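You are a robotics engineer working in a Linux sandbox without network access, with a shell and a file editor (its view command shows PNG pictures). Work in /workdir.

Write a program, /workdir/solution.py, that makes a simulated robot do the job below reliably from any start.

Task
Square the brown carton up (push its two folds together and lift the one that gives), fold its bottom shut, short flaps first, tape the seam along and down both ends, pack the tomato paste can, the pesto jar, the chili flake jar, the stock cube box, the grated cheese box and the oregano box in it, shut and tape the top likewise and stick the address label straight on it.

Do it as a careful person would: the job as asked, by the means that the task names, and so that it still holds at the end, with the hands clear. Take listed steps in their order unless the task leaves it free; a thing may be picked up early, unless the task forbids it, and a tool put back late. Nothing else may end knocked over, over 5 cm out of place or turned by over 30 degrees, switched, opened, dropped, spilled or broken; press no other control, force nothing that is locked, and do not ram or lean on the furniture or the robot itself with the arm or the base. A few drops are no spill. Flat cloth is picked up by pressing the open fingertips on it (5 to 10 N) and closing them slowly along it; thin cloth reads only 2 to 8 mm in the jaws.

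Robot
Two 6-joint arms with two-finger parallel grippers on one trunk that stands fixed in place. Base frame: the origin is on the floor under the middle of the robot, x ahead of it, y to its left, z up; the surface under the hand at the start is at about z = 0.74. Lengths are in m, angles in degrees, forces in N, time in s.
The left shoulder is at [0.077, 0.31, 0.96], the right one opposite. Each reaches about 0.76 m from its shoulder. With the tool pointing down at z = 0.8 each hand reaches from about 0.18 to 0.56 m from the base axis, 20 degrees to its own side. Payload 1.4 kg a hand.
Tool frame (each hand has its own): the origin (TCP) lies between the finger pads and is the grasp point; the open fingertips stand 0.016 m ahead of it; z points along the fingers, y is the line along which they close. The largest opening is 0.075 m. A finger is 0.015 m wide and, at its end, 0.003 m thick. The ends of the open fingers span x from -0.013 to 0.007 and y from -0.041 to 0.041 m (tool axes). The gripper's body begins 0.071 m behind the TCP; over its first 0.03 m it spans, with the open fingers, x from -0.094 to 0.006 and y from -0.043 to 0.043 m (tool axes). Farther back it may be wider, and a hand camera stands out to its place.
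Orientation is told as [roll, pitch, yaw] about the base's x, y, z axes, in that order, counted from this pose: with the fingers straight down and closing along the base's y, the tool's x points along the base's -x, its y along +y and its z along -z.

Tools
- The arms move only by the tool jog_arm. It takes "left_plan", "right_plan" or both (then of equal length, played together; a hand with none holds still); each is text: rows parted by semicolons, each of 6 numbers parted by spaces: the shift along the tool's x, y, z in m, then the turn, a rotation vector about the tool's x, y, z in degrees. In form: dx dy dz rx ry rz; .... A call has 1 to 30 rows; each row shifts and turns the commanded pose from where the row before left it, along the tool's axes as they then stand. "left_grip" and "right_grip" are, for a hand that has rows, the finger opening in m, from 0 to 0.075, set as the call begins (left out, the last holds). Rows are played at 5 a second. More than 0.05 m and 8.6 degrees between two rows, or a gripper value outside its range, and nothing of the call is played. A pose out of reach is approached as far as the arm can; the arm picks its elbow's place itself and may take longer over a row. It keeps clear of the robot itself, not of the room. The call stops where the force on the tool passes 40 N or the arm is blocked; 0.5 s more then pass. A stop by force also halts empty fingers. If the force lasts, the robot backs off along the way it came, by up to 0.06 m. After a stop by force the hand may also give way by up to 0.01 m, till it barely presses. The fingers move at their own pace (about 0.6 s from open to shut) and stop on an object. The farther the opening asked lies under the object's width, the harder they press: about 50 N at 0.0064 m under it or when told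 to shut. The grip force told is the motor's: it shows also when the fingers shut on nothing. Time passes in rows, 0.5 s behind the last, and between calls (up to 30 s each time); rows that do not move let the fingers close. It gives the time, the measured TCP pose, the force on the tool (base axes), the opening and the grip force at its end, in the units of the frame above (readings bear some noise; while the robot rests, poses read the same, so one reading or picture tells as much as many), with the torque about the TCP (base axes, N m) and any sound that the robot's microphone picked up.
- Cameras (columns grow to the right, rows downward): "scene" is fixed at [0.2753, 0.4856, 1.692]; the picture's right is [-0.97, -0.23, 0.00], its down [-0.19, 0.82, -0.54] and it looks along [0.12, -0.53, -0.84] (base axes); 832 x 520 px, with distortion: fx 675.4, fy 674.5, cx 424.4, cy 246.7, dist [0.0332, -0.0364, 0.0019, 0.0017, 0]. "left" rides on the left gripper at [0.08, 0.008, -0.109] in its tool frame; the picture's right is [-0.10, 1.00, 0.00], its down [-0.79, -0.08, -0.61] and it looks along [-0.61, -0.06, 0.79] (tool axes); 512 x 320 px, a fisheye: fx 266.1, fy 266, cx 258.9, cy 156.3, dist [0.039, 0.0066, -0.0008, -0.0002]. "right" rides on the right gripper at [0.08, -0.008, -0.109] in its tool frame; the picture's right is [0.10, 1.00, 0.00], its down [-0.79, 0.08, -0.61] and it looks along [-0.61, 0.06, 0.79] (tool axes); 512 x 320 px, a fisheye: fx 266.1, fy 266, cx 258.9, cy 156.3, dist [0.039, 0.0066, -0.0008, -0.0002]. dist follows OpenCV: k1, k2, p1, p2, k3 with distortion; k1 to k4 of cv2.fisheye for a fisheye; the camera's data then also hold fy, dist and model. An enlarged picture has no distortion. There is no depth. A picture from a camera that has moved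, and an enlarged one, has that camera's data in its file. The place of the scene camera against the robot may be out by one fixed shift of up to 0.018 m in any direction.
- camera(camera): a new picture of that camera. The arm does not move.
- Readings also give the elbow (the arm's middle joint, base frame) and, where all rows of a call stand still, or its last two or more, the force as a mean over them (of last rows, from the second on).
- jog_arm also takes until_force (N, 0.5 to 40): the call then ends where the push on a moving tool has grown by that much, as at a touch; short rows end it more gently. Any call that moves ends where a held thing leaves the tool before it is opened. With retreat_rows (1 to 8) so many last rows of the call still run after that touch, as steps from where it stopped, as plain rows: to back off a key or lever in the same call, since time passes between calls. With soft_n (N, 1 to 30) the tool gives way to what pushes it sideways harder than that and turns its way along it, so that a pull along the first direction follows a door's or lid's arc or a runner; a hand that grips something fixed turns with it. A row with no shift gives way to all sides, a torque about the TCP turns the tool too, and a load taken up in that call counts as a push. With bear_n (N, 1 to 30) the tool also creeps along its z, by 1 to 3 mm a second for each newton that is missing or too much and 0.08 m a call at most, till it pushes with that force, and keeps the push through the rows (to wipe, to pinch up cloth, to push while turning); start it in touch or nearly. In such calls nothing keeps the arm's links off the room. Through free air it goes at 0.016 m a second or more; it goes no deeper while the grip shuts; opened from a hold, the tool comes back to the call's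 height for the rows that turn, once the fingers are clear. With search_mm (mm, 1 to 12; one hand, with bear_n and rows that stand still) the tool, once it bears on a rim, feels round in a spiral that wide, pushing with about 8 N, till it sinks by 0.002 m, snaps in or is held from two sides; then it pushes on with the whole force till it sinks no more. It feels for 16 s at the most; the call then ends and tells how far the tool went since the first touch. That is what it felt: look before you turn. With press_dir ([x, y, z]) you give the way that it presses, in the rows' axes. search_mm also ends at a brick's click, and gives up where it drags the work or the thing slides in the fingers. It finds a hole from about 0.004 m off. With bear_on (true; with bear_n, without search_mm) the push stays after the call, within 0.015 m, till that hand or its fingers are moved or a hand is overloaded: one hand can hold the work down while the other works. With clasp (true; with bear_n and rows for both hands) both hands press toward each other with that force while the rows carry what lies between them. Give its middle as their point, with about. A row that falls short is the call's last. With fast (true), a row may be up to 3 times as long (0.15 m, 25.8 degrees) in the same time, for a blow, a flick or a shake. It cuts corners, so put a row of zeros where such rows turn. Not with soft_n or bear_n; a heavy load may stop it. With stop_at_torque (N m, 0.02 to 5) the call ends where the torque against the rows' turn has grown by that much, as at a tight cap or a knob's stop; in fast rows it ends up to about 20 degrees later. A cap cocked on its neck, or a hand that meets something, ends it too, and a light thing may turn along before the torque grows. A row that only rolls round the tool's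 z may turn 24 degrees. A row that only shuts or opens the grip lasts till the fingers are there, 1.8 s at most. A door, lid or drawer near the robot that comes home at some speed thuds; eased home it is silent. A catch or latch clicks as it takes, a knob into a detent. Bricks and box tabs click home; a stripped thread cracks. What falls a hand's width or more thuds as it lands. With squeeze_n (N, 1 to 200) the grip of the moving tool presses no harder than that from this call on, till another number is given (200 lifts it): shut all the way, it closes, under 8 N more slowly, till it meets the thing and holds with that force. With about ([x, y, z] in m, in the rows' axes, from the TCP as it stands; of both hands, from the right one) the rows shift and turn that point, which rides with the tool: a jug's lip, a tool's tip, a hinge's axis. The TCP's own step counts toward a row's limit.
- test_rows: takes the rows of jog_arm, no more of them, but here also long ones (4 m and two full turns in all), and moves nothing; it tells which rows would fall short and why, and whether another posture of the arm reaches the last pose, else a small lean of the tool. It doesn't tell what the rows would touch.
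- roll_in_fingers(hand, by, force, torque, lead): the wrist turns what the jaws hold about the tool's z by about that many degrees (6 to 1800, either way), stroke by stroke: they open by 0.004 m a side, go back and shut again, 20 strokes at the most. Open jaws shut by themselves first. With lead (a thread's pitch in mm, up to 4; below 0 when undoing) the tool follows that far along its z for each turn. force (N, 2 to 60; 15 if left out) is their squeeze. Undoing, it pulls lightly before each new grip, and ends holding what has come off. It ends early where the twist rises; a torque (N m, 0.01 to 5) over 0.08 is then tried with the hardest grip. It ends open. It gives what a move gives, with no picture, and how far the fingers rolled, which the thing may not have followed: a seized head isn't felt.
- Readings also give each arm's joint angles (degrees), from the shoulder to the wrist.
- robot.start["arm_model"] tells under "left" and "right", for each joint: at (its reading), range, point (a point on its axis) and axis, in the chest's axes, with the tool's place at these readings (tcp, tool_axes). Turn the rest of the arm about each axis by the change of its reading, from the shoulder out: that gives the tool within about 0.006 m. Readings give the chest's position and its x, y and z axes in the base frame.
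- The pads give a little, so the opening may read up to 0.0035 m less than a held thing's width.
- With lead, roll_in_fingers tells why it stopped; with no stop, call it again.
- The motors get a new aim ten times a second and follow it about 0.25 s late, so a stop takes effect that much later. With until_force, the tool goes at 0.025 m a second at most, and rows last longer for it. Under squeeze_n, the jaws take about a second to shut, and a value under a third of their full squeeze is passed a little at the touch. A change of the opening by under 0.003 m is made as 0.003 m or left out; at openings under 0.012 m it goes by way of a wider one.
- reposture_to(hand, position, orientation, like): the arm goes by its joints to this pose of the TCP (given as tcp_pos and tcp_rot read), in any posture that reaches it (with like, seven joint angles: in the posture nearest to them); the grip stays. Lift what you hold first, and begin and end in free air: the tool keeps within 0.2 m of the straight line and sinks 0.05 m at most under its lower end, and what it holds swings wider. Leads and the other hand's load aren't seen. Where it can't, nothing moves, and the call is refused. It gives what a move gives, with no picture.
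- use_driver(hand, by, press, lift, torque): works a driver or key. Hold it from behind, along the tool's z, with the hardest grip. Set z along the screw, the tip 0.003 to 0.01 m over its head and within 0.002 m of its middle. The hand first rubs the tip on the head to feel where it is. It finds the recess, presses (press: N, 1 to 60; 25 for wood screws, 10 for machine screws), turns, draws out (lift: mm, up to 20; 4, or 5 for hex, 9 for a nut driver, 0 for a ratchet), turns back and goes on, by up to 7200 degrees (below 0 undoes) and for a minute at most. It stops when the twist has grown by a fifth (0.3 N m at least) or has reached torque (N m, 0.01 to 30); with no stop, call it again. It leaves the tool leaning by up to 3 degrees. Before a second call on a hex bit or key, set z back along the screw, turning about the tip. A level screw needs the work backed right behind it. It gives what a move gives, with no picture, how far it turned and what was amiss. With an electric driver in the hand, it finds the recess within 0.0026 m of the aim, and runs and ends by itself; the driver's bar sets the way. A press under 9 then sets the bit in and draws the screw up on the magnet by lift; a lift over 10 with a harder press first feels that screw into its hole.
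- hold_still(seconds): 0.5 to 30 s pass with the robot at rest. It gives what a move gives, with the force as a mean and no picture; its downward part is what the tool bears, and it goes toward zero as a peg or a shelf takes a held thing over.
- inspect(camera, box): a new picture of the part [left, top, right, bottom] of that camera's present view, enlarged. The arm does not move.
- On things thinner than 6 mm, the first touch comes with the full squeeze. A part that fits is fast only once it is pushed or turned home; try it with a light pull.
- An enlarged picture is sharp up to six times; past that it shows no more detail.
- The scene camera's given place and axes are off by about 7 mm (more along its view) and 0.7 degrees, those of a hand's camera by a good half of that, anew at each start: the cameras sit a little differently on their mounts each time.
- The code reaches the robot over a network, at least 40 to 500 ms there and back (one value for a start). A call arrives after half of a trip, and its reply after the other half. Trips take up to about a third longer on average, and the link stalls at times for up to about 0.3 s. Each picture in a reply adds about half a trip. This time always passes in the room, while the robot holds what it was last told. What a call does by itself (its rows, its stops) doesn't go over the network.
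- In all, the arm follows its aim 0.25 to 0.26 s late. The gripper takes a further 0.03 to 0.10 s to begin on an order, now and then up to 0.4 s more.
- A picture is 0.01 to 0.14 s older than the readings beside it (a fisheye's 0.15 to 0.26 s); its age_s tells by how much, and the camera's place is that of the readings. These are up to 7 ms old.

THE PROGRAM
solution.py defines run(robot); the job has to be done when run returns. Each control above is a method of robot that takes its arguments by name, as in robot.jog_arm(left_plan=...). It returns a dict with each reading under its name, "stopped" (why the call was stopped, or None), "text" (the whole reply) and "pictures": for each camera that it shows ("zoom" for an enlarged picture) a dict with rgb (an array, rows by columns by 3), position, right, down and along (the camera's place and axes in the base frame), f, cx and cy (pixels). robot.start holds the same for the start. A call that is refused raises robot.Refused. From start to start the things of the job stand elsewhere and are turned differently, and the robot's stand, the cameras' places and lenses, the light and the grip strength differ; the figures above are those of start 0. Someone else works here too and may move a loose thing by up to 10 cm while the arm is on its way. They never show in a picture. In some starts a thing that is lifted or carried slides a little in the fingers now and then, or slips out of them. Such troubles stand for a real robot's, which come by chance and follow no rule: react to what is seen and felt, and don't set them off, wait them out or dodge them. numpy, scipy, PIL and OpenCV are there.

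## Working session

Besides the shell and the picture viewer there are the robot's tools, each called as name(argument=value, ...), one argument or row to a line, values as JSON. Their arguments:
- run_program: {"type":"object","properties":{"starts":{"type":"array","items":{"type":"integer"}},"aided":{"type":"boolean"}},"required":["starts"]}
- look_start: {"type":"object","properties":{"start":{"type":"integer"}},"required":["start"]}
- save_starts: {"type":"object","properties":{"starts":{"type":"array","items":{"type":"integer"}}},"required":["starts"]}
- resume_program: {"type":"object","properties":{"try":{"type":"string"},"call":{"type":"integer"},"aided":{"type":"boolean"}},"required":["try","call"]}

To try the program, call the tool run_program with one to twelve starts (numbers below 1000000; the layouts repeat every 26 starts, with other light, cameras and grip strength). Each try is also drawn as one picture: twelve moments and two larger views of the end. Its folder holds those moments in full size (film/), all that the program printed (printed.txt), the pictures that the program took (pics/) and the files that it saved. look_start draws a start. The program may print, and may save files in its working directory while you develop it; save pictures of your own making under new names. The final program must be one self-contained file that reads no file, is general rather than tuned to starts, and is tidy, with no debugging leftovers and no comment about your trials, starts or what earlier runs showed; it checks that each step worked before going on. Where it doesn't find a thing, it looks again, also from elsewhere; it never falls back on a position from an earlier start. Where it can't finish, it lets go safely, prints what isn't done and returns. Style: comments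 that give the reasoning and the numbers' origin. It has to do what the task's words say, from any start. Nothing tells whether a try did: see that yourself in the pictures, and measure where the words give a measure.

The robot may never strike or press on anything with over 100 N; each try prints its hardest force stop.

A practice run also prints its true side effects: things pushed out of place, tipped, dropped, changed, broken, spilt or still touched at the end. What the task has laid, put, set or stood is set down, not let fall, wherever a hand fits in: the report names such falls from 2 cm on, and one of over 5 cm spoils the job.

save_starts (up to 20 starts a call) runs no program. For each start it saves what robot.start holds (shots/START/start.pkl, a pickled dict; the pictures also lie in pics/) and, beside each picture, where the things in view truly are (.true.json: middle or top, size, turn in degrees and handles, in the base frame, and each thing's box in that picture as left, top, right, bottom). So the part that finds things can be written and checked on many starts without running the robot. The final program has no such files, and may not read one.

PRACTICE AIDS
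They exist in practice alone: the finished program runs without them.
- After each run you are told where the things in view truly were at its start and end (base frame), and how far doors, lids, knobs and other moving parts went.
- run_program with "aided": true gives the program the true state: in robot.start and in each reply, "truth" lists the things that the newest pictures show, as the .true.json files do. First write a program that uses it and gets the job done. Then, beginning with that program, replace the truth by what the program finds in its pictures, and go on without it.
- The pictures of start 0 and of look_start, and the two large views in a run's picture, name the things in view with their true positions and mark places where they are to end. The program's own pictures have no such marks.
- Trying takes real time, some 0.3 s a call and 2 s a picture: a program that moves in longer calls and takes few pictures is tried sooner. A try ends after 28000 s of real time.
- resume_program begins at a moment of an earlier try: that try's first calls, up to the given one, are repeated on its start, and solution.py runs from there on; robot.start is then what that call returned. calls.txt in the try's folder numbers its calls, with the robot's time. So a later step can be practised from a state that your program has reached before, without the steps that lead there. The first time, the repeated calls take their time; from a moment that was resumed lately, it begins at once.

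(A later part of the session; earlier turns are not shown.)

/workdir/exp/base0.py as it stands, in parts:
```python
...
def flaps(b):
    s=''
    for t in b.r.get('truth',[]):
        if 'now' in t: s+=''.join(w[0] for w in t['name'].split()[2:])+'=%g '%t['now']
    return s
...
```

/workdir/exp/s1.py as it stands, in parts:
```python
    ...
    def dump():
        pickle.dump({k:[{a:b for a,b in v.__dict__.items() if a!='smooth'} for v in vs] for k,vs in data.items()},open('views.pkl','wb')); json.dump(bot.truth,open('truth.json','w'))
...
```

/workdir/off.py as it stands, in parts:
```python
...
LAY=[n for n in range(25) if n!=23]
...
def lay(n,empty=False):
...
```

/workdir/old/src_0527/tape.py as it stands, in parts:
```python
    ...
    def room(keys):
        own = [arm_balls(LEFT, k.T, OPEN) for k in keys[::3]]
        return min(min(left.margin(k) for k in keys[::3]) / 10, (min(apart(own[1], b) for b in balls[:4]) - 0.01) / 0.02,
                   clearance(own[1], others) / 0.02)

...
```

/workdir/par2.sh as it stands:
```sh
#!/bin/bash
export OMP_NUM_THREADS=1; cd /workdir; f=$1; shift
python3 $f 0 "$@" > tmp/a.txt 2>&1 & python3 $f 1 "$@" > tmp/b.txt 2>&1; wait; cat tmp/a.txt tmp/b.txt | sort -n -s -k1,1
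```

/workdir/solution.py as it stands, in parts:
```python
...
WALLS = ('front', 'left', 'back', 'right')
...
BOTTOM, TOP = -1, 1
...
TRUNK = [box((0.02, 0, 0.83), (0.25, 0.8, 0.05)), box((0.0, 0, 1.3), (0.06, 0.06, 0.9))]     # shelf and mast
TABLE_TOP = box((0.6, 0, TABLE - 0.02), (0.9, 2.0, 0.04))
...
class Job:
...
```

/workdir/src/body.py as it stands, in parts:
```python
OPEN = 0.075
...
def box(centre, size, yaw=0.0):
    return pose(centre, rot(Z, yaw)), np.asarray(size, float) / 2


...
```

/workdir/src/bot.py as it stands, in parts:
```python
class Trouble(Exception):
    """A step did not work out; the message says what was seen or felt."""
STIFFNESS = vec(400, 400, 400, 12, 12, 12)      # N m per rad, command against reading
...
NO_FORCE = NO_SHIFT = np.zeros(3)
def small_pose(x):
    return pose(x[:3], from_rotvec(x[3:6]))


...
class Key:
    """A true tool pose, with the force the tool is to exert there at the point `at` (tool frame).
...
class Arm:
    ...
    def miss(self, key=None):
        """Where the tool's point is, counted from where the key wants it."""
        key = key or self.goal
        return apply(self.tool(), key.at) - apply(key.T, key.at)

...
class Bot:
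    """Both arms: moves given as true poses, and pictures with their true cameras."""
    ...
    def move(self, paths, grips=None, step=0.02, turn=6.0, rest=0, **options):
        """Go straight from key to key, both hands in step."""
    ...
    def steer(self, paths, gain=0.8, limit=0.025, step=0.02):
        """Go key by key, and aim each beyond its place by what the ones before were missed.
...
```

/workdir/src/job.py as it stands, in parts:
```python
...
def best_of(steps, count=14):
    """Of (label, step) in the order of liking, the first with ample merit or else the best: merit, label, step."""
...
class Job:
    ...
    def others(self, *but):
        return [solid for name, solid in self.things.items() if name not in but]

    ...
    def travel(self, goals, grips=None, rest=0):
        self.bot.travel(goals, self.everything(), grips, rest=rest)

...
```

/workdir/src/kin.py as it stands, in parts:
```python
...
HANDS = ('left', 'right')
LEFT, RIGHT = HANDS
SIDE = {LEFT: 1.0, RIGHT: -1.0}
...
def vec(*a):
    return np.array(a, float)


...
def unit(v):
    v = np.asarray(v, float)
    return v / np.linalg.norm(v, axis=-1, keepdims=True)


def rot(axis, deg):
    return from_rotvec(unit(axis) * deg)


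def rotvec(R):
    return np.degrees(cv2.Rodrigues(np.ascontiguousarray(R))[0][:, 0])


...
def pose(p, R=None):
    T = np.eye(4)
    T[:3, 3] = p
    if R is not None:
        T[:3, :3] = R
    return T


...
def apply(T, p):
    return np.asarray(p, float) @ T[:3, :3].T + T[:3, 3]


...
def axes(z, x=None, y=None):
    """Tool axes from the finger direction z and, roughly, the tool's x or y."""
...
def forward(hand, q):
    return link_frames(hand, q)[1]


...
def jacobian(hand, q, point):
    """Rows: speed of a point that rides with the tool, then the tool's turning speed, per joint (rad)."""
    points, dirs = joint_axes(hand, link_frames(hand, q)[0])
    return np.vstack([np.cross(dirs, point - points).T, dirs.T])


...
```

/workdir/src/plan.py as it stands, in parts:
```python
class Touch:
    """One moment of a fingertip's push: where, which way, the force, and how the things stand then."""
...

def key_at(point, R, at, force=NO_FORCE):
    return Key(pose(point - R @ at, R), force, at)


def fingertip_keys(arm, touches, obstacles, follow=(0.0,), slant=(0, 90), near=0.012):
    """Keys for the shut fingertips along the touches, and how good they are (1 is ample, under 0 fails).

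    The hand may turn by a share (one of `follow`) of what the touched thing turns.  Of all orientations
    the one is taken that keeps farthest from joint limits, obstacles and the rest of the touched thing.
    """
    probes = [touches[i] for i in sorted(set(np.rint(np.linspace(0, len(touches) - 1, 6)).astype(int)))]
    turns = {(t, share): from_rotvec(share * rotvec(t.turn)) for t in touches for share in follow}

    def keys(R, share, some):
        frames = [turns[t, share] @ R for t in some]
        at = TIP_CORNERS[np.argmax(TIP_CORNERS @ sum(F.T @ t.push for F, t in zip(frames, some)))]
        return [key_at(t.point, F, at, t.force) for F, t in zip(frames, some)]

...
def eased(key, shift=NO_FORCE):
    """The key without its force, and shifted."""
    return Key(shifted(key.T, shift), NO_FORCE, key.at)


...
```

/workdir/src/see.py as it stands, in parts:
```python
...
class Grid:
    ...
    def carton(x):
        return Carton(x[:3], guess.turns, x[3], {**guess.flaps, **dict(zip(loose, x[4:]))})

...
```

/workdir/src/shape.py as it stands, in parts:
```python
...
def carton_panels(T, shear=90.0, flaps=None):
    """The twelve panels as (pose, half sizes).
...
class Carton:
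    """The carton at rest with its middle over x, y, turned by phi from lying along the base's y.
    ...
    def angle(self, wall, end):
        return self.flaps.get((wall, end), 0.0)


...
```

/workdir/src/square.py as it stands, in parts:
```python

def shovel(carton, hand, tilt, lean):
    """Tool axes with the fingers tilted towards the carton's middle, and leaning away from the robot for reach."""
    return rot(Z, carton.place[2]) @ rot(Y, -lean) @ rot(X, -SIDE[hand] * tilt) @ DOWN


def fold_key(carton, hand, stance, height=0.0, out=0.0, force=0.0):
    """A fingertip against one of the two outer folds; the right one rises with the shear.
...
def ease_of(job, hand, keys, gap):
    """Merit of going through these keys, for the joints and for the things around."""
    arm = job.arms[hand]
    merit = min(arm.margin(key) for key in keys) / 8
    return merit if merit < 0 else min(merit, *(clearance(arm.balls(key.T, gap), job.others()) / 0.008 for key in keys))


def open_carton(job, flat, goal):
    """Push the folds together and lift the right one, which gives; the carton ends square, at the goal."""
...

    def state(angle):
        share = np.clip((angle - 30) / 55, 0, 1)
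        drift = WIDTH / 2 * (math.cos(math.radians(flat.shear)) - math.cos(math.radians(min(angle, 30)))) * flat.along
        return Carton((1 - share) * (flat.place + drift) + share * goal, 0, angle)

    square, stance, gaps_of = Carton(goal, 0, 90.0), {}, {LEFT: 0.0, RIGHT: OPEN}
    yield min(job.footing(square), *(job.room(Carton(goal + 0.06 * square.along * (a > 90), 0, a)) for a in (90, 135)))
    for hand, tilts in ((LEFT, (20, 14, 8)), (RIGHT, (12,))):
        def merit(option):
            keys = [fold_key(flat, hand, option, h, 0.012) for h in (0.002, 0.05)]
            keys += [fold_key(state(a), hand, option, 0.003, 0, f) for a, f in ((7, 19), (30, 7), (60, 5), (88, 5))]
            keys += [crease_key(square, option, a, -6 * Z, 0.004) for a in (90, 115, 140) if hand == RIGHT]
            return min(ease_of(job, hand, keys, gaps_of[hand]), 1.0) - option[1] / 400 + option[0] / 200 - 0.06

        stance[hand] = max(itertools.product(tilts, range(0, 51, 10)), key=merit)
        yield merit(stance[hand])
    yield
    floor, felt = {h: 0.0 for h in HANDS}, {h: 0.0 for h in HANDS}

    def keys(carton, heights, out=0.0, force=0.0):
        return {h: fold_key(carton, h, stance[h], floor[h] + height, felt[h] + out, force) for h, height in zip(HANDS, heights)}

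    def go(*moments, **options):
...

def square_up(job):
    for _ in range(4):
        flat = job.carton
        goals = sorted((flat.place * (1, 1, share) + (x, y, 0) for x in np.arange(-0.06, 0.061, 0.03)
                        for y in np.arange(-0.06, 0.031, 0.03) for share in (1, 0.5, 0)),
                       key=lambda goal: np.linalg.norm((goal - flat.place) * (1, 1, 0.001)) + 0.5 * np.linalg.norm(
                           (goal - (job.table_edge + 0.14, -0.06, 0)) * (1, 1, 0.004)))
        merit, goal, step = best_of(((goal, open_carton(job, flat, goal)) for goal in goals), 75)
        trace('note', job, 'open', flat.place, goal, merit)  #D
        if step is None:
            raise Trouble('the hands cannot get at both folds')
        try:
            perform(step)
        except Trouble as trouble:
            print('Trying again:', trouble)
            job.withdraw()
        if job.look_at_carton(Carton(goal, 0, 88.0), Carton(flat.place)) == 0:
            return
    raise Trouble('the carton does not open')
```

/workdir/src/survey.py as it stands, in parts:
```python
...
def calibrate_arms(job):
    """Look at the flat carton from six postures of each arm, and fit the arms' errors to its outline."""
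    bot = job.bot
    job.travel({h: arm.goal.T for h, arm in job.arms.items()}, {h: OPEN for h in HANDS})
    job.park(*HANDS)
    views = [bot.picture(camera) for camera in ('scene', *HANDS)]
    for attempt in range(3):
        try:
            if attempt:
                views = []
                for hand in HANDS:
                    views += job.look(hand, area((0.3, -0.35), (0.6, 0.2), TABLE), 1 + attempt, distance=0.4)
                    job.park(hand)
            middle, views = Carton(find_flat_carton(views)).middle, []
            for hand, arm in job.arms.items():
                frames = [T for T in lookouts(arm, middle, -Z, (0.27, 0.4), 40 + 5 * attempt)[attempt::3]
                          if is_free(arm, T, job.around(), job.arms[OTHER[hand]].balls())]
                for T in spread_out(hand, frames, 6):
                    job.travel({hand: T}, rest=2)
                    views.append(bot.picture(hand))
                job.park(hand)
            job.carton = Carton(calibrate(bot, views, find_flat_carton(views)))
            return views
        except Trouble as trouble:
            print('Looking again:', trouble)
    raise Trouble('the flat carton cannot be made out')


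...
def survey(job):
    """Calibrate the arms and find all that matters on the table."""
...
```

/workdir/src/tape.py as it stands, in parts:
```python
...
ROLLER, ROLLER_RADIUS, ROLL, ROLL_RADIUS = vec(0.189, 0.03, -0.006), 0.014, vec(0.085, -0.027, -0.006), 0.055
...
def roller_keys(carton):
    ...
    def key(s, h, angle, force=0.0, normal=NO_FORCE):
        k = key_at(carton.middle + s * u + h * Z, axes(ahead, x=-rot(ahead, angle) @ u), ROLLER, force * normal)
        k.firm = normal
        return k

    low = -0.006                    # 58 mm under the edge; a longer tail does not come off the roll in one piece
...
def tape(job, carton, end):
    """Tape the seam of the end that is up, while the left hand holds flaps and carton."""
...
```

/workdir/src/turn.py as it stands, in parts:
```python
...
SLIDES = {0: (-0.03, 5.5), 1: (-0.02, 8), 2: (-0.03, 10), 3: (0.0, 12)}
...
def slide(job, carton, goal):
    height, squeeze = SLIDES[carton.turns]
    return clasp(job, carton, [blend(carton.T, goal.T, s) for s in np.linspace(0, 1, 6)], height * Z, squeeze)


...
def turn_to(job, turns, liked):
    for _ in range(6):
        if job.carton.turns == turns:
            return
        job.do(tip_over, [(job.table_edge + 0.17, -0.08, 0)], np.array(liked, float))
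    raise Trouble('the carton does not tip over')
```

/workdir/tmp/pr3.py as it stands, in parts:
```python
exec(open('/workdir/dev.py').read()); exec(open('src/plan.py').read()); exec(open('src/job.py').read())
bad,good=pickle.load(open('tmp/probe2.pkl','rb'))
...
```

```bash
cd /workdir && python3 - <<'E'
s=open('src/square.py').read()
old=s[s.index("def square_up(job):"):]
new='''def opening(job, flat):
    """Open the carton where it lies, and draw it meanwhile to where there is room to crease it."""
    for hand, gap in ((LEFT, 0.0), (RIGHT, OPEN)):
        yield max(ease_of(job, hand, [fold_key(flat, hand, stance, 0.002, 0.012)], gap) for stance in STANCES[hand])
    goals = sorted((flat.place * (1, 1, share) + (x, y, 0) for x in (-0.04, 0, 0.04) for y in (-0.04, 0, 0.04) for share in (1, 0.5)),
                   key=lambda goal: np.linalg.norm((goal - flat.place) * (1, 1, 0.001)) + 0.002 * abs(goal[2]))
    merit, goal, step = best_of(((goal, open_carton(job, flat, goal)) for goal in goals), 8)
    yield merit
    yield
    job.expect(step, Carton(goal, 0, 88.0), Carton(flat.place))


def drag(job, flat, goal):
    """Slide the flat carton under two fingertips; their rubber holds better than the table does."""
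    ways = [flat.at(flat.place + share * (goal.place - flat.place)) for share in np.linspace(0, 1, 6)]
    yield min(job.room(way) for way in ways[1:]) + 0.5
    keys = {}
    for hand, arm in job.arms.items():
        points = [way.middle + SIDE[hand] * 0.1 * way.along for way in ways]
        pull = 2.5 * unit(points[-1] - points[0] + 1e-6 * X)
        touches = [Touch(point, -Z, pull - 6 * Z, [], rot(Z, way.place[2] - flat.place[2])) for point, way in zip(points, ways)]
        keys[hand], merit = fingertip_keys(arm, touches, job.others() + TRUNK + [box(flat.middle, (0.3, 0.01, 0.7), flat.place[2])],
                                           (1.0,), slant=(-20, 45), firm=Z)
        yield merit
    yield
    job.travel({h: eased(keys[h][0], 0.03 * Z).T for h in HANDS}, {h: 0.0 for h in HANDS})
    job.bot.move({h: [eased(keys[h][0], -0.003 * Z), Key(keys[h][0].T, -6 * Z, keys[h][0].at)] for h in HANDS}, step=0.008)
    job.bot.steer({h: keys[h][1:] + [Key(keys[h][-1].T, -6 * Z, keys[h][-1].at, Z)] for h in HANDS}, 0.6, step=0.008)
    job.bot.move({h: [eased(keys[h][-1]), eased(keys[h][-1], 0.04 * Z)] for h in HANDS})


def square_up(job):
    for _ in range(4):
        job.do(opening, [job.carton.place])
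        if job.carton.shear > 45:
            return
    raise Trouble('the carton does not open')
'''
s=s.replace(old,new)
s=s.replace('''def shovel(''','''# Tilts and leans to choose from.  The back of a shut finger stands upright at a tilt of 20 degrees.
STANCES = {LEFT: list(itertools.product((20, 14), range(0, 41, 10))), RIGHT: list(itertools.product((12,), range(0, 41, 10)))}


def shovel(''',1)
s=s.replace("    for hand, tilts in ((LEFT, (20, 14, 8)), (RIGHT, (12,))):","    for hand in HANDS:").replace("max(itertools.product(tilts, range(0, 51, 10)), key=merit)","max(STANCES[hand], key=merit)")
open('src/square.py','w').write(s)
s=open('src/plan.py').read()
s=s.replace("slant=(0, 90), near=0.012):","slant=(0, 90), near=0.012, firm=NO_FORCE):").replace("key_at(t.point, F, at, t.force) for","key_at(t.point, F, at, t.force, firm) for")
s=s.replace('''def key_at(point, R, at, force=NO_FORCE):
    return Key(pose(point - R @ at, R), force, at)''','''def key_at(point, R, at, force=NO_FORCE, firm=NO_FORCE):
    return Key(pose(point - R @ at, R), force, at, firm)''')
open('src/plan.py','w').write(s)
s=open('src/square.py').read()
s=s.replace("Touch(point, -Z, pull - 6 * Z, [], rot(","Touch(point, -Z, pull - 6 * Z, [TABLE_TOP], rot(")
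open('src/square.py','w').write(s)
s=open('src/turn.py').read()
s=s.replace('''    height, squeeze = SLIDES''','''    if carton.shear < 45:
        return drag(job, carton, goal)
    height, squeeze = SLIDES''')
open('src/turn.py','w').write(s)
s=open('src/tape.py').read()
s=s.replace('''        k = key_at(carton.middle + s * u + h * Z, axes(ahead, x=-rot(ahead, angle) @ u), ROLLER, force * normal)
        k.firm = normal
        return k
''','''        return key_at(carton.middle + s * u + h * Z, axes(ahead, x=-rot(ahead, angle) @ u), ROLLER, force * normal, normal)
''')
open('src/tape.py','w').write(s)
E
cat > exp/dev2.py <<'E'


# ---------------- dev helpers ----------------
import pickle, builtins, time, sys, json, traceback
np.set_printoptions(precision=3,suppress=True,linewidth=200)
def print(*a,**k):
    with open('out.txt','a') as f: builtins.print(*a,file=f,**k)
def mm(v,k=1000): return ','.join('%d'%round(x*k) for x in v)
_call=Bot.call
def _logged(self,name,**k):
    r=_call(self,name,**k); self.n=getattr(self,'n',0)+1
    if not hasattr(self,'truth'): self.truth={t['name']:t for t in self.robot.start.get('truth',[])}
    if 'truth' in r: self.now={t['name']:t for t in r['truth']}; self.truth.update(self.now)
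    for a in r:
        if 'reach' in a or 'short' in a: print('   !',self.n,a,r[a])
        elif ('sound' in a or 'heard' in a) and 'rip' not in str(r[a]): print('<%d %s>'%(self.n,str(r[a])[:24]),end='')
    if r.get('stopped'): print('   STOP',self.n,r['stopped'])
    return r
Bot.call=_logged
def true_state(job,near):
    """True carton (aided runs) as a Carton, tilt off that rest, from the newest truth."""
    T=getattr(job.bot,'now',{}); sh=near.shear; flaps=dict(near.flaps); names=[]
    if 'brown carton back wall' in T: sh=180-T['brown carton back wall']['now']
    for n in ('left wall','right wall'):
        if 'brown carton '+n in T: sh=T['brown carton '+n]['now']
    for w in WALLS:
        names.append('brown carton'+('' if w=='front' else ' %s wall'%w))
        for e,n in ((-1,'bottom'),(1,'top')):
            names.append('brown carton %s %s flap'%(w,n))
            if names[-1] in T and 'now' in T[names[-1]]: flaps[w,e]=T[names[-1]]['now']
    if sum(n in T for n in names)<3: return None
    def res(x):
        P=carton_panels(near.T@small_pose(x*[1,1,1,100,100,100]),sh,flaps)
        return np.concatenate([p[0][:3,3]-T[n]['centre'] for n,p in zip(names,P) if n in T]+[x*1e-3])
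    F=near.T@small_pose(least_squares(res,np.zeros(6)).x*[1,1,1,100,100,100])
    C=Carton((*F[:2,3],math.degrees(math.atan2(-F[0,0],F[1,0]))),near.turns,sh,flaps)
    return C,np.linalg.norm(rotvec(F[:3,:3]@C.T[:3,:3].T))
def state(C): return 'k%d %s,%.0f sh%.0f '%(C.turns,mm(C.place[:2]),C.place[2],C.shear)+'/'.join(','.join('%.0f'%C.angle(w,e) for w in WALLS) for e in (BOTTOM,TOP))
def exerted(arm,at=None):
    at=arm.goal.at if at is None else at
    J=jacobian(arm.hand,arm.q,apply(forward(arm.hand,arm.q),at))[:3]; w=vec(.1,.1,.1,1,1,1)
    tau=STIFFNESS*np.radians(arm.aim-arm.q)
    if arm.weight: tau=tau-arm.weight[0]*jacobian(arm.hand,arm.q,apply(forward(arm.hand,arm.q),arm.weight[1]))[2]
    return np.linalg.lstsq(J.T*w[:,None],tau*w,rcond=None)[0]
VERBOSE=set()
def short(a):
    if isinstance(a,float): return '%.3g'%a
    if isinstance(a,dict): return '{'+' '.join(short(v) for v in a.values())+'}'
    if isinstance(a,(list,tuple,np.ndarray)): return '('+','.join(short(v) for v in a)+')'
    return str(a)
def keep_views(job,views,tag):
    pickle.dump(([{a:b for a,b in v.__dict__.items() if a!='smooth'} for v in views],getattr(job.bot,'now',None)),open('views_%04d_%s.pkl'%(job.bot.n,tag),'wb'))
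def trace(what,job,*a):
    n=job.n if what=='steer' else job.bot.n
    if what=='steer' and 'steer' in VERBOSE: print(' '.join(mm(job.arms[h].miss(k))+'F'+mm(exerted(job.arms[h]),1) for h,k in zip(*a)),end=' | ')
    if what=='note': print(n,*map(short,a))
    if what=='found':
        name,score,T=a; t=job.bot.truth.get({'label':'address label','gun board':'packing board'}.get(name,name))
        print('[%s %d%s]'%(name.split()[0],100*score,' e'+mm(T[:2,3]-t['centre'][:2]) if t else ''),end='')
    if what=='carton':
        fits,views=a; C=max(fits,key=first)[1]; keep_views(job,views,'carton'); t=true_state(job,C)
        print(n,'LOOK',mm([f[0] for f in fits],100),state(C),'| true '+state(t[0])+' t%.0f'%t[1] if t else '')
    if what=='spy' and 'spy' in VERBOSE:
        t=true_state(job,job.carton); print(n,'  spy',state(t[0])+' t%.0f'%t[1] if t else '',' '.join(mm(r.miss()) for r in job.arms.values()))
class _P(pickle.Pickler):
    def persistent_id(self,o): return 'C:'+o.__name__ if isinstance(o,type) and globals().get(o.__name__) is o and o.__module__==Job.__module__ else None
class _U(pickle.Unpickler):
    def persistent_load(self,p): return globals()[p[2:]]
def save(job,name):
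    r,rep=job.bot.robot,job.bot.reply; job.bot.robot=None; job.bot.reply={k:v for k,v in rep.items() if k!='pictures'}
    with open('ck_%s.pkl'%name,'wb') as f: _P(f).dump(job)
    job.bot.robot,job.bot.reply=r,rep; print('== %s call %d t %.0f cpu %.0f'%(name,job.bot.n,rep['t'],time.process_time()))
def load(robot,run,name):
    job=_U(open(f'/workdir/runs/{run}/ck_{name}.pkl','rb')).load(); job.bot.robot=robot
    return job
def guarded(f):
    def run(robot):
        try: f(robot)
        except Exception: print('FAILED',traceback.format_exc()[-700:])
    return run
E
cat > exp/t1.py <<'E'
@guarded
def run(robot):
    job=Job(robot); survey(job); print(); save(job,'survey')
    square_up(job); save(job,'square')
    turn_to(job,1,[(0.44,-0.1,24)]); save(job,'up')
E
cat > tmp/p1.py <<'E'
exec(open('/workdir/off.py').read())
def trace(what,job,*a):
    if what=='note': print(*[x.round(2) if isinstance(x,np.ndarray) else '%.2f'%x if isinstance(x,float) else x for x in a],end=' ; ')
def expect(self,step,*o): self.carton=o[0]
Job.expect=expect
for n in LAY[int(sys.argv[1])::2]:
    job=lay(n); t0=time.time(); print(n,end=' ')
    try: square_up(job); turn_to(job,1,[(0.44,-0.1,24)])
    except Trouble as t: print('TROUBLE',t,end='')
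    print('%.0fs'%(time.time()-t0),flush=True)
E
./par2.sh tmp/p1.py | sed 's/  */ /g; s/\[ /[/g; s/ \]/]/g; s/0\././g'
```

```text
0 opening [.39 -.21 -4.] -.56 ; slide [.38 -.18 -6.] .94 ; opening [.38 -.18 -6.] .94 ; tip_over [.38 -.18 -3.] 1.59 ; tumble [.38 -.18 -3.] [.44 -.12 6.] 1.59 ; 1s
1 opening [.47 -.15 7.] .95 ; tip_over [.47 -.15 3.5] 1.33 ; tumble [.47 -.15 3.5] [.44 -.12 18.] 1.33 ; 1s
2 opening [.46 -.22 -13.] .93 ; tip_over [.46 -.22 -6.5] 1.52 ; tumble [.46 -.22 -6.5] [.44 -.18 6.] 1.52 ; 1s
3 opening [.5 -. -9.] -.94 ; slide [.5 .03 -6.] .90 ; opening [.5 .03 -6.] .90 ; tip_over [.5 .03 -3.] 1.55 ; tumble [.5 .03 -3.] [.44 -.03 6.] 1.55 ; 1s
4 opening [.49 -.03 .] -1.43 ; slide [.56 -.03 .] .52 ; opening [.56 -.03 .] .52 ; tip_over [.56 -.03 .] 1.52 ; tumble [.56 -.03 .] [.44 -.09 12.] 1.52 ; 5s
5 opening [.44 -.17 28.] .97 ; tip_over [.44 -.17 14.] 1.48 ; tumble [.44 -.17 14.] [.44 -.12 24.] 1.48 ; 1s
6 opening [.44 -. 4.] -1.58 ; slide [.44 -.03 6.] .91 ; opening [.44 -.03 6.] .91 ; tip_over [.44 -.03 3.] 1.62 ; tumble [.44 -.03 3.] [.44 -.09 12.] 1.62 ; 1s
7 opening [.46 -.2 5.] 1.00 ; tip_over [.46 -.2 2.5] 1.39 ; tumble [.46 -.2 2.5] [.44 -.15 12.] 1.39 ; 1s
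8 opening [.48 -.19 -8.] .93 ; tip_over [.48 -.19 -4.] 1.54 ; tumble [.48 -.19 -4.] [.44 -.15 6.] 1.54 ; 1s
9 opening [.51 -.09 19.] -2.07 ; slide [.4 -.06 .] .38 ; opening [.4 -.06 .] .38 ; tip_over [.4 -.06 .] 1.55 ; tumble [.4 -.06 .] [.44 -.09 12.] 1.55 ; 9s
10 opening [.45 -.01 25.] .95 ; tip_over [.45 -.01 12.5] 1.59 ; tumble [.45 -.01 12.5] [.44 -.06 24.] 1.59 ; 1s
11 opening [.45 -.17 -6.] .02 ; slide [.44 -.15 -6.] .98 ; opening [.44 -.15 -6.] .98 ; tip_over [.44 -.15 -3.] 1.62 ; tumble [.44 -.15 -3.] [.44 -.09 6.] 1.62 ; 3s
12 opening [.5 -.05 25.] .95 ; tip_over [.5 -.05 12.5] 1.59 ; tumble [.5 -.05 12.5] [.44 -.09 24.] 1.59 ; 1s
13 opening [.47 -.19 35.] .55 ; slide [.44 -.18 42.] .95 ; opening [.44 -.18 42.] .95 ; tip_over [.44 -.18 21.] 1.58 ; tumble [.44 -.18 21.] [.44 -.12 24.] 1.58 ; 4s
14 opening [.36 -.12 2.] .91 ; tip_over [.36 -.12 1.] 1.58 ; tumble [.36 -.12 1.] [.44 -.09 12.] 1.58 ; 1s
15 opening [.51 -.04 9.] .93 ; tip_over [.51 -.04 4.5] 1.53 ; tumble [.51 -.04 4.5] [.44 -.09 18.] 1.53 ; 1s
16 opening [.49 -.12 -11.] .11 ; slide [.48 -.12 -12.] .73 ; opening [.48 -.12 -12.] .73 ; tip_over [.48 -.12 -6.] 1.54 ; tumble [.48 -.12 -6.] [.44 -.09 6.] 1.54 ; 5s
17 opening [.5 -.08 8.] .94 ; tip_over [.5 -.08 4.] 1.54 ; tumble [.5 -.08 4.] [.48 -.12 12.] 1.54 ; 1s
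18 opening [.48 -.04 11.] .94 ; tip_over [.48 -.04 5.5] 1.56 ; tumble [.48 -.04 5.5] [.44 -.09 18.] 1.56 ; 1s
19 opening [.5 -.02 1.] -.52 ; slide [.52 -.03 12.] .88 ; opening [.52 -.03 12.] .88 ; tip_over [.52 -.03 6.] .91 ; tumble [.52 -.03 6.] [.46 -.06 6.] .91 ; 4s
20 opening [.48 -.17 26.] .95 ; tip_over [.48 -.17 13.] 1.43 ; tumble [.48 -.17 13.] [.44 -.12 24.] 1.43 ; 1s
21 opening [.43 -.07 4.] .67 ; tip_over [.43 -.07 2.] 1.60 ; tumble [.43 -.07 2.] [.44 -.09 12.] 1.60 ; 1s
22 opening [.51 -.06 -12.] .90 ; tip_over [.51 -.06 -6.] .91 ; tumble [.51 -.06 -6.] [.46 -.09 6.] .91 ; 1s
24 opening [.39 -.08 .] .33 ; slide [.42 -.09 6.] .58 ; opening [.42 -.09 6.] .58 ; tip_over [.42 -.09 3.] 1.62 ; tumble [.42 -.09 3.] [.44 -.09 12.] 1.62 ; 2s
```

```bash
cd /workdir && ls && wc -l src/*.py exp/dev2.py exp/t1.py && cat exp/t1.py && cat mk.sh && cat exp/dev2.py
```

```text
dev.py
dry.py
exp
last.sh
mk.sh
mk0.sh
off.py
old
par.sh
par2.sh
pics
runs
shots
show.sh
solution.py
src
start0
tmp
tools_montage.py
    97 src/body.py
   278 src/bot.py
    81 src/cam.py
    71 src/find.py
    89 src/fit.py
   124 src/flaps.py
   179 src/job.py
   182 src/kin.py
    10 src/label.py
     0 src/main.py
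    56 src/pack.py
   111 src/plan.py
   190 src/see.py
   149 src/shape.py
   170 src/square.py
    80 src/survey.py
   173 src/tape.py
   101 src/turn.py
    80 exp/dev2.py
     5 exp/t1.py
  2226 total
@guarded
def run(robot):
    job=Job(robot); survey(job); print(); save(job,'survey')
    square_up(job); save(job,'square')
    turn_to(job,1,[(0.44,-0.1,24)]); save(job,'up')
#!/bin/bash
cd /workdir; cat src/{kin,cam,shape,fit,body,bot,see,find,plan,job,survey,square,turn,flaps,tape,pack,label,main}.py "$@" > solution.py


# ---------------- dev helpers ----------------
import pickle, builtins, time, sys, json, traceback
np.set_printoptions(precision=3,suppress=True,linewidth=200)
def print(*a,**k):
    with open('out.txt','a') as f: builtins.print(*a,file=f,**k)
def mm(v,k=1000): return ','.join('%d'%round(x*k) for x in v)
_call=Bot.call
def _logged(self,name,**k):
    r=_call(self,name,**k); self.n=getattr(self,'n',0)+1
    if not hasattr(self,'truth'): self.truth={t['name']:t for t in self.robot.start.get('truth',[])}
    if 'truth' in r: self.now={t['name']:t for t in r['truth']}; self.truth.update(self.now)
    for a in r:
        if 'reach' in a or 'short' in a: print('   !',self.n,a,r[a])
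        elif ('sound' in a or 'heard' in a) and 'rip' not in str(r[a]): print('<%d %s>'%(self.n,str(r[a])[:24]),end='')
    if r.get('stopped'): print('   STOP',self.n,r['stopped'])
    return r
Bot.call=_logged
def true_state(job,near):
    """True carton (aided runs) as a Carton, tilt off that rest, from the newest truth."""
    T=getattr(job.bot,'now',{}); sh=near.shear; flaps=dict(near.flaps); names=[]
    if 'brown carton back wall' in T: sh=180-T['brown carton back wall']['now']
    for n in ('left wall','right wall'):
        if 'brown carton '+n in T: sh=T['brown carton '+n]['now']
    for w in WALLS:
        names.append('brown carton'+('' if w=='front' else ' %s wall'%w))
        for e,n in ((-1,'bottom'),(1,'top')):
            names.append('brown carton %s %s flap'%(w,n))
            if names[-1] in T and 'now' in T[names[-1]]: flaps[w,e]=T[names[-1]]['now']
    if sum(n in T for n in names)<3: return None
    def res(x):
        P=carton_panels(near.T@small_pose(x*[1,1,1,100,100,100]),sh,flaps)
        return np.concatenate([p[0][:3,3]-T[n]['centre'] for n,p in zip(names,P) if n in T]+[x*1e-3])
    F=near.T@small_pose(least_squares(res,np.zeros(6)).x*[1,1,1,100,100,100])
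    C=Carton((*F[:2,3],math.degrees(math.atan2(-F[0,0],F[1,0]))),near.turns,sh,flaps)
    return C,np.linalg.norm(rotvec(F[:3,:3]@C.T[:3,:3].T))
def state(C): return 'k%d %s,%.0f sh%.0f '%(C.turns,mm(C.place[:2]),C.place[2],C.shear)+'/'.join(','.join('%.0f'%C.angle(w,e) for w in WALLS) for e in (BOTTOM,TOP))
def exerted(arm,at=None):
    at=arm.goal.at if at is None else at
    J=jacobian(arm.hand,arm.q,apply(forward(arm.hand,arm.q),at))[:3]; w=vec(.1,.1,.1,1,1,1)
    tau=STIFFNESS*np.radians(arm.aim-arm.q)
    if arm.weight: tau=tau-arm.weight[0]*jacobian(arm.hand,arm.q,apply(forward(arm.hand,arm.q),arm.weight[1]))[2]
    return np.linalg.lstsq(J.T*w[:,None],tau*w,rcond=None)[0]
VERBOSE=set()
def short(a):
    if isinstance(a,float): return '%.3g'%a
    if isinstance(a,dict): return '{'+' '.join(short(v) for v in a.values())+'}'
    if isinstance(a,(list,tuple,np.ndarray)): return '('+','.join(short(v) for v in a)+')'
    return str(a)
def keep_views(job,views,tag):
    pickle.dump(([{a:b for a,b in v.__dict__.items() if a!='smooth'} for v in views],getattr(job.bot,'now',None)),open('views_%04d_%s.pkl'%(job.bot.n,tag),'wb'))
def trace(what,job,*a):
    n=job.n if what=='steer' else job.bot.n
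    if what=='steer' and 'steer' in VERBOSE: print(' '.join(mm(job.arms[h].miss(k))+'F'+mm(exerted(job.arms[h]),1) for h,k in zip(*a)),end=' | ')
    if what=='note': print(n,*map(short,a))
    if what=='found':
        name,score,T=a; t=job.bot.truth.get({'label':'address label','gun board':'packing board'}.get(name,name))
        print('[%s %d%s]'%(name.split()[0],100*score,' e'+mm(T[:2,3]-t['centre'][:2]) if t else ''),end='')
    if what=='carton':
        fits,views=a; C=max(fits,key=first)[1]; keep_views(job,views,'carton'); t=true_state(job,C)
        print(n,'LOOK',mm([f[0] for f in fits],100),state(C),'| true '+state(t[0])+' t%.0f'%t[1] if t else '')
    if what=='spy' and 'spy' in VERBOSE:
        t=true_state(job,job.carton); print(n,'  spy',state(t[0])+' t%.0f'%t[1] if t else '',' '.join(mm(r.miss()) for r in job.arms.values()))
class _P(pickle.Pickler):
    def persistent_id(self,o): return 'C:'+o.__name__ if isinstance(o,type) and globals().get(o.__name__) is o and o.__module__==Job.__module__ else None
class _U(pickle.Unpickler):
    def persistent_load(self,p): return globals()[p[2:]]
def save(job,name):
    r,rep=job.bot.robot,job.bot.reply; job.bot.robot=None; job.bot.reply={k:v for k,v in rep.items() if k!='pictures'}
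    with open('ck_%s.pkl'%name,'wb') as f: _P(f).dump(job)
    job.bot.robot,job.bot.reply=r,rep; print('== %s call %d t %.0f cpu %.0f'%(name,job.bot.n,rep['t'],time.process_time()))
def load(robot,run,name):
    job=_U(open(f'/workdir/runs/{run}/ck_{name}.pkl','rb')).load(); job.bot.robot=robot
    return job
def guarded(f):
    def run(robot):
        try: f(robot)
        except Exception: print('FAILED',traceback.format_exc()[-700:])
    return run
```

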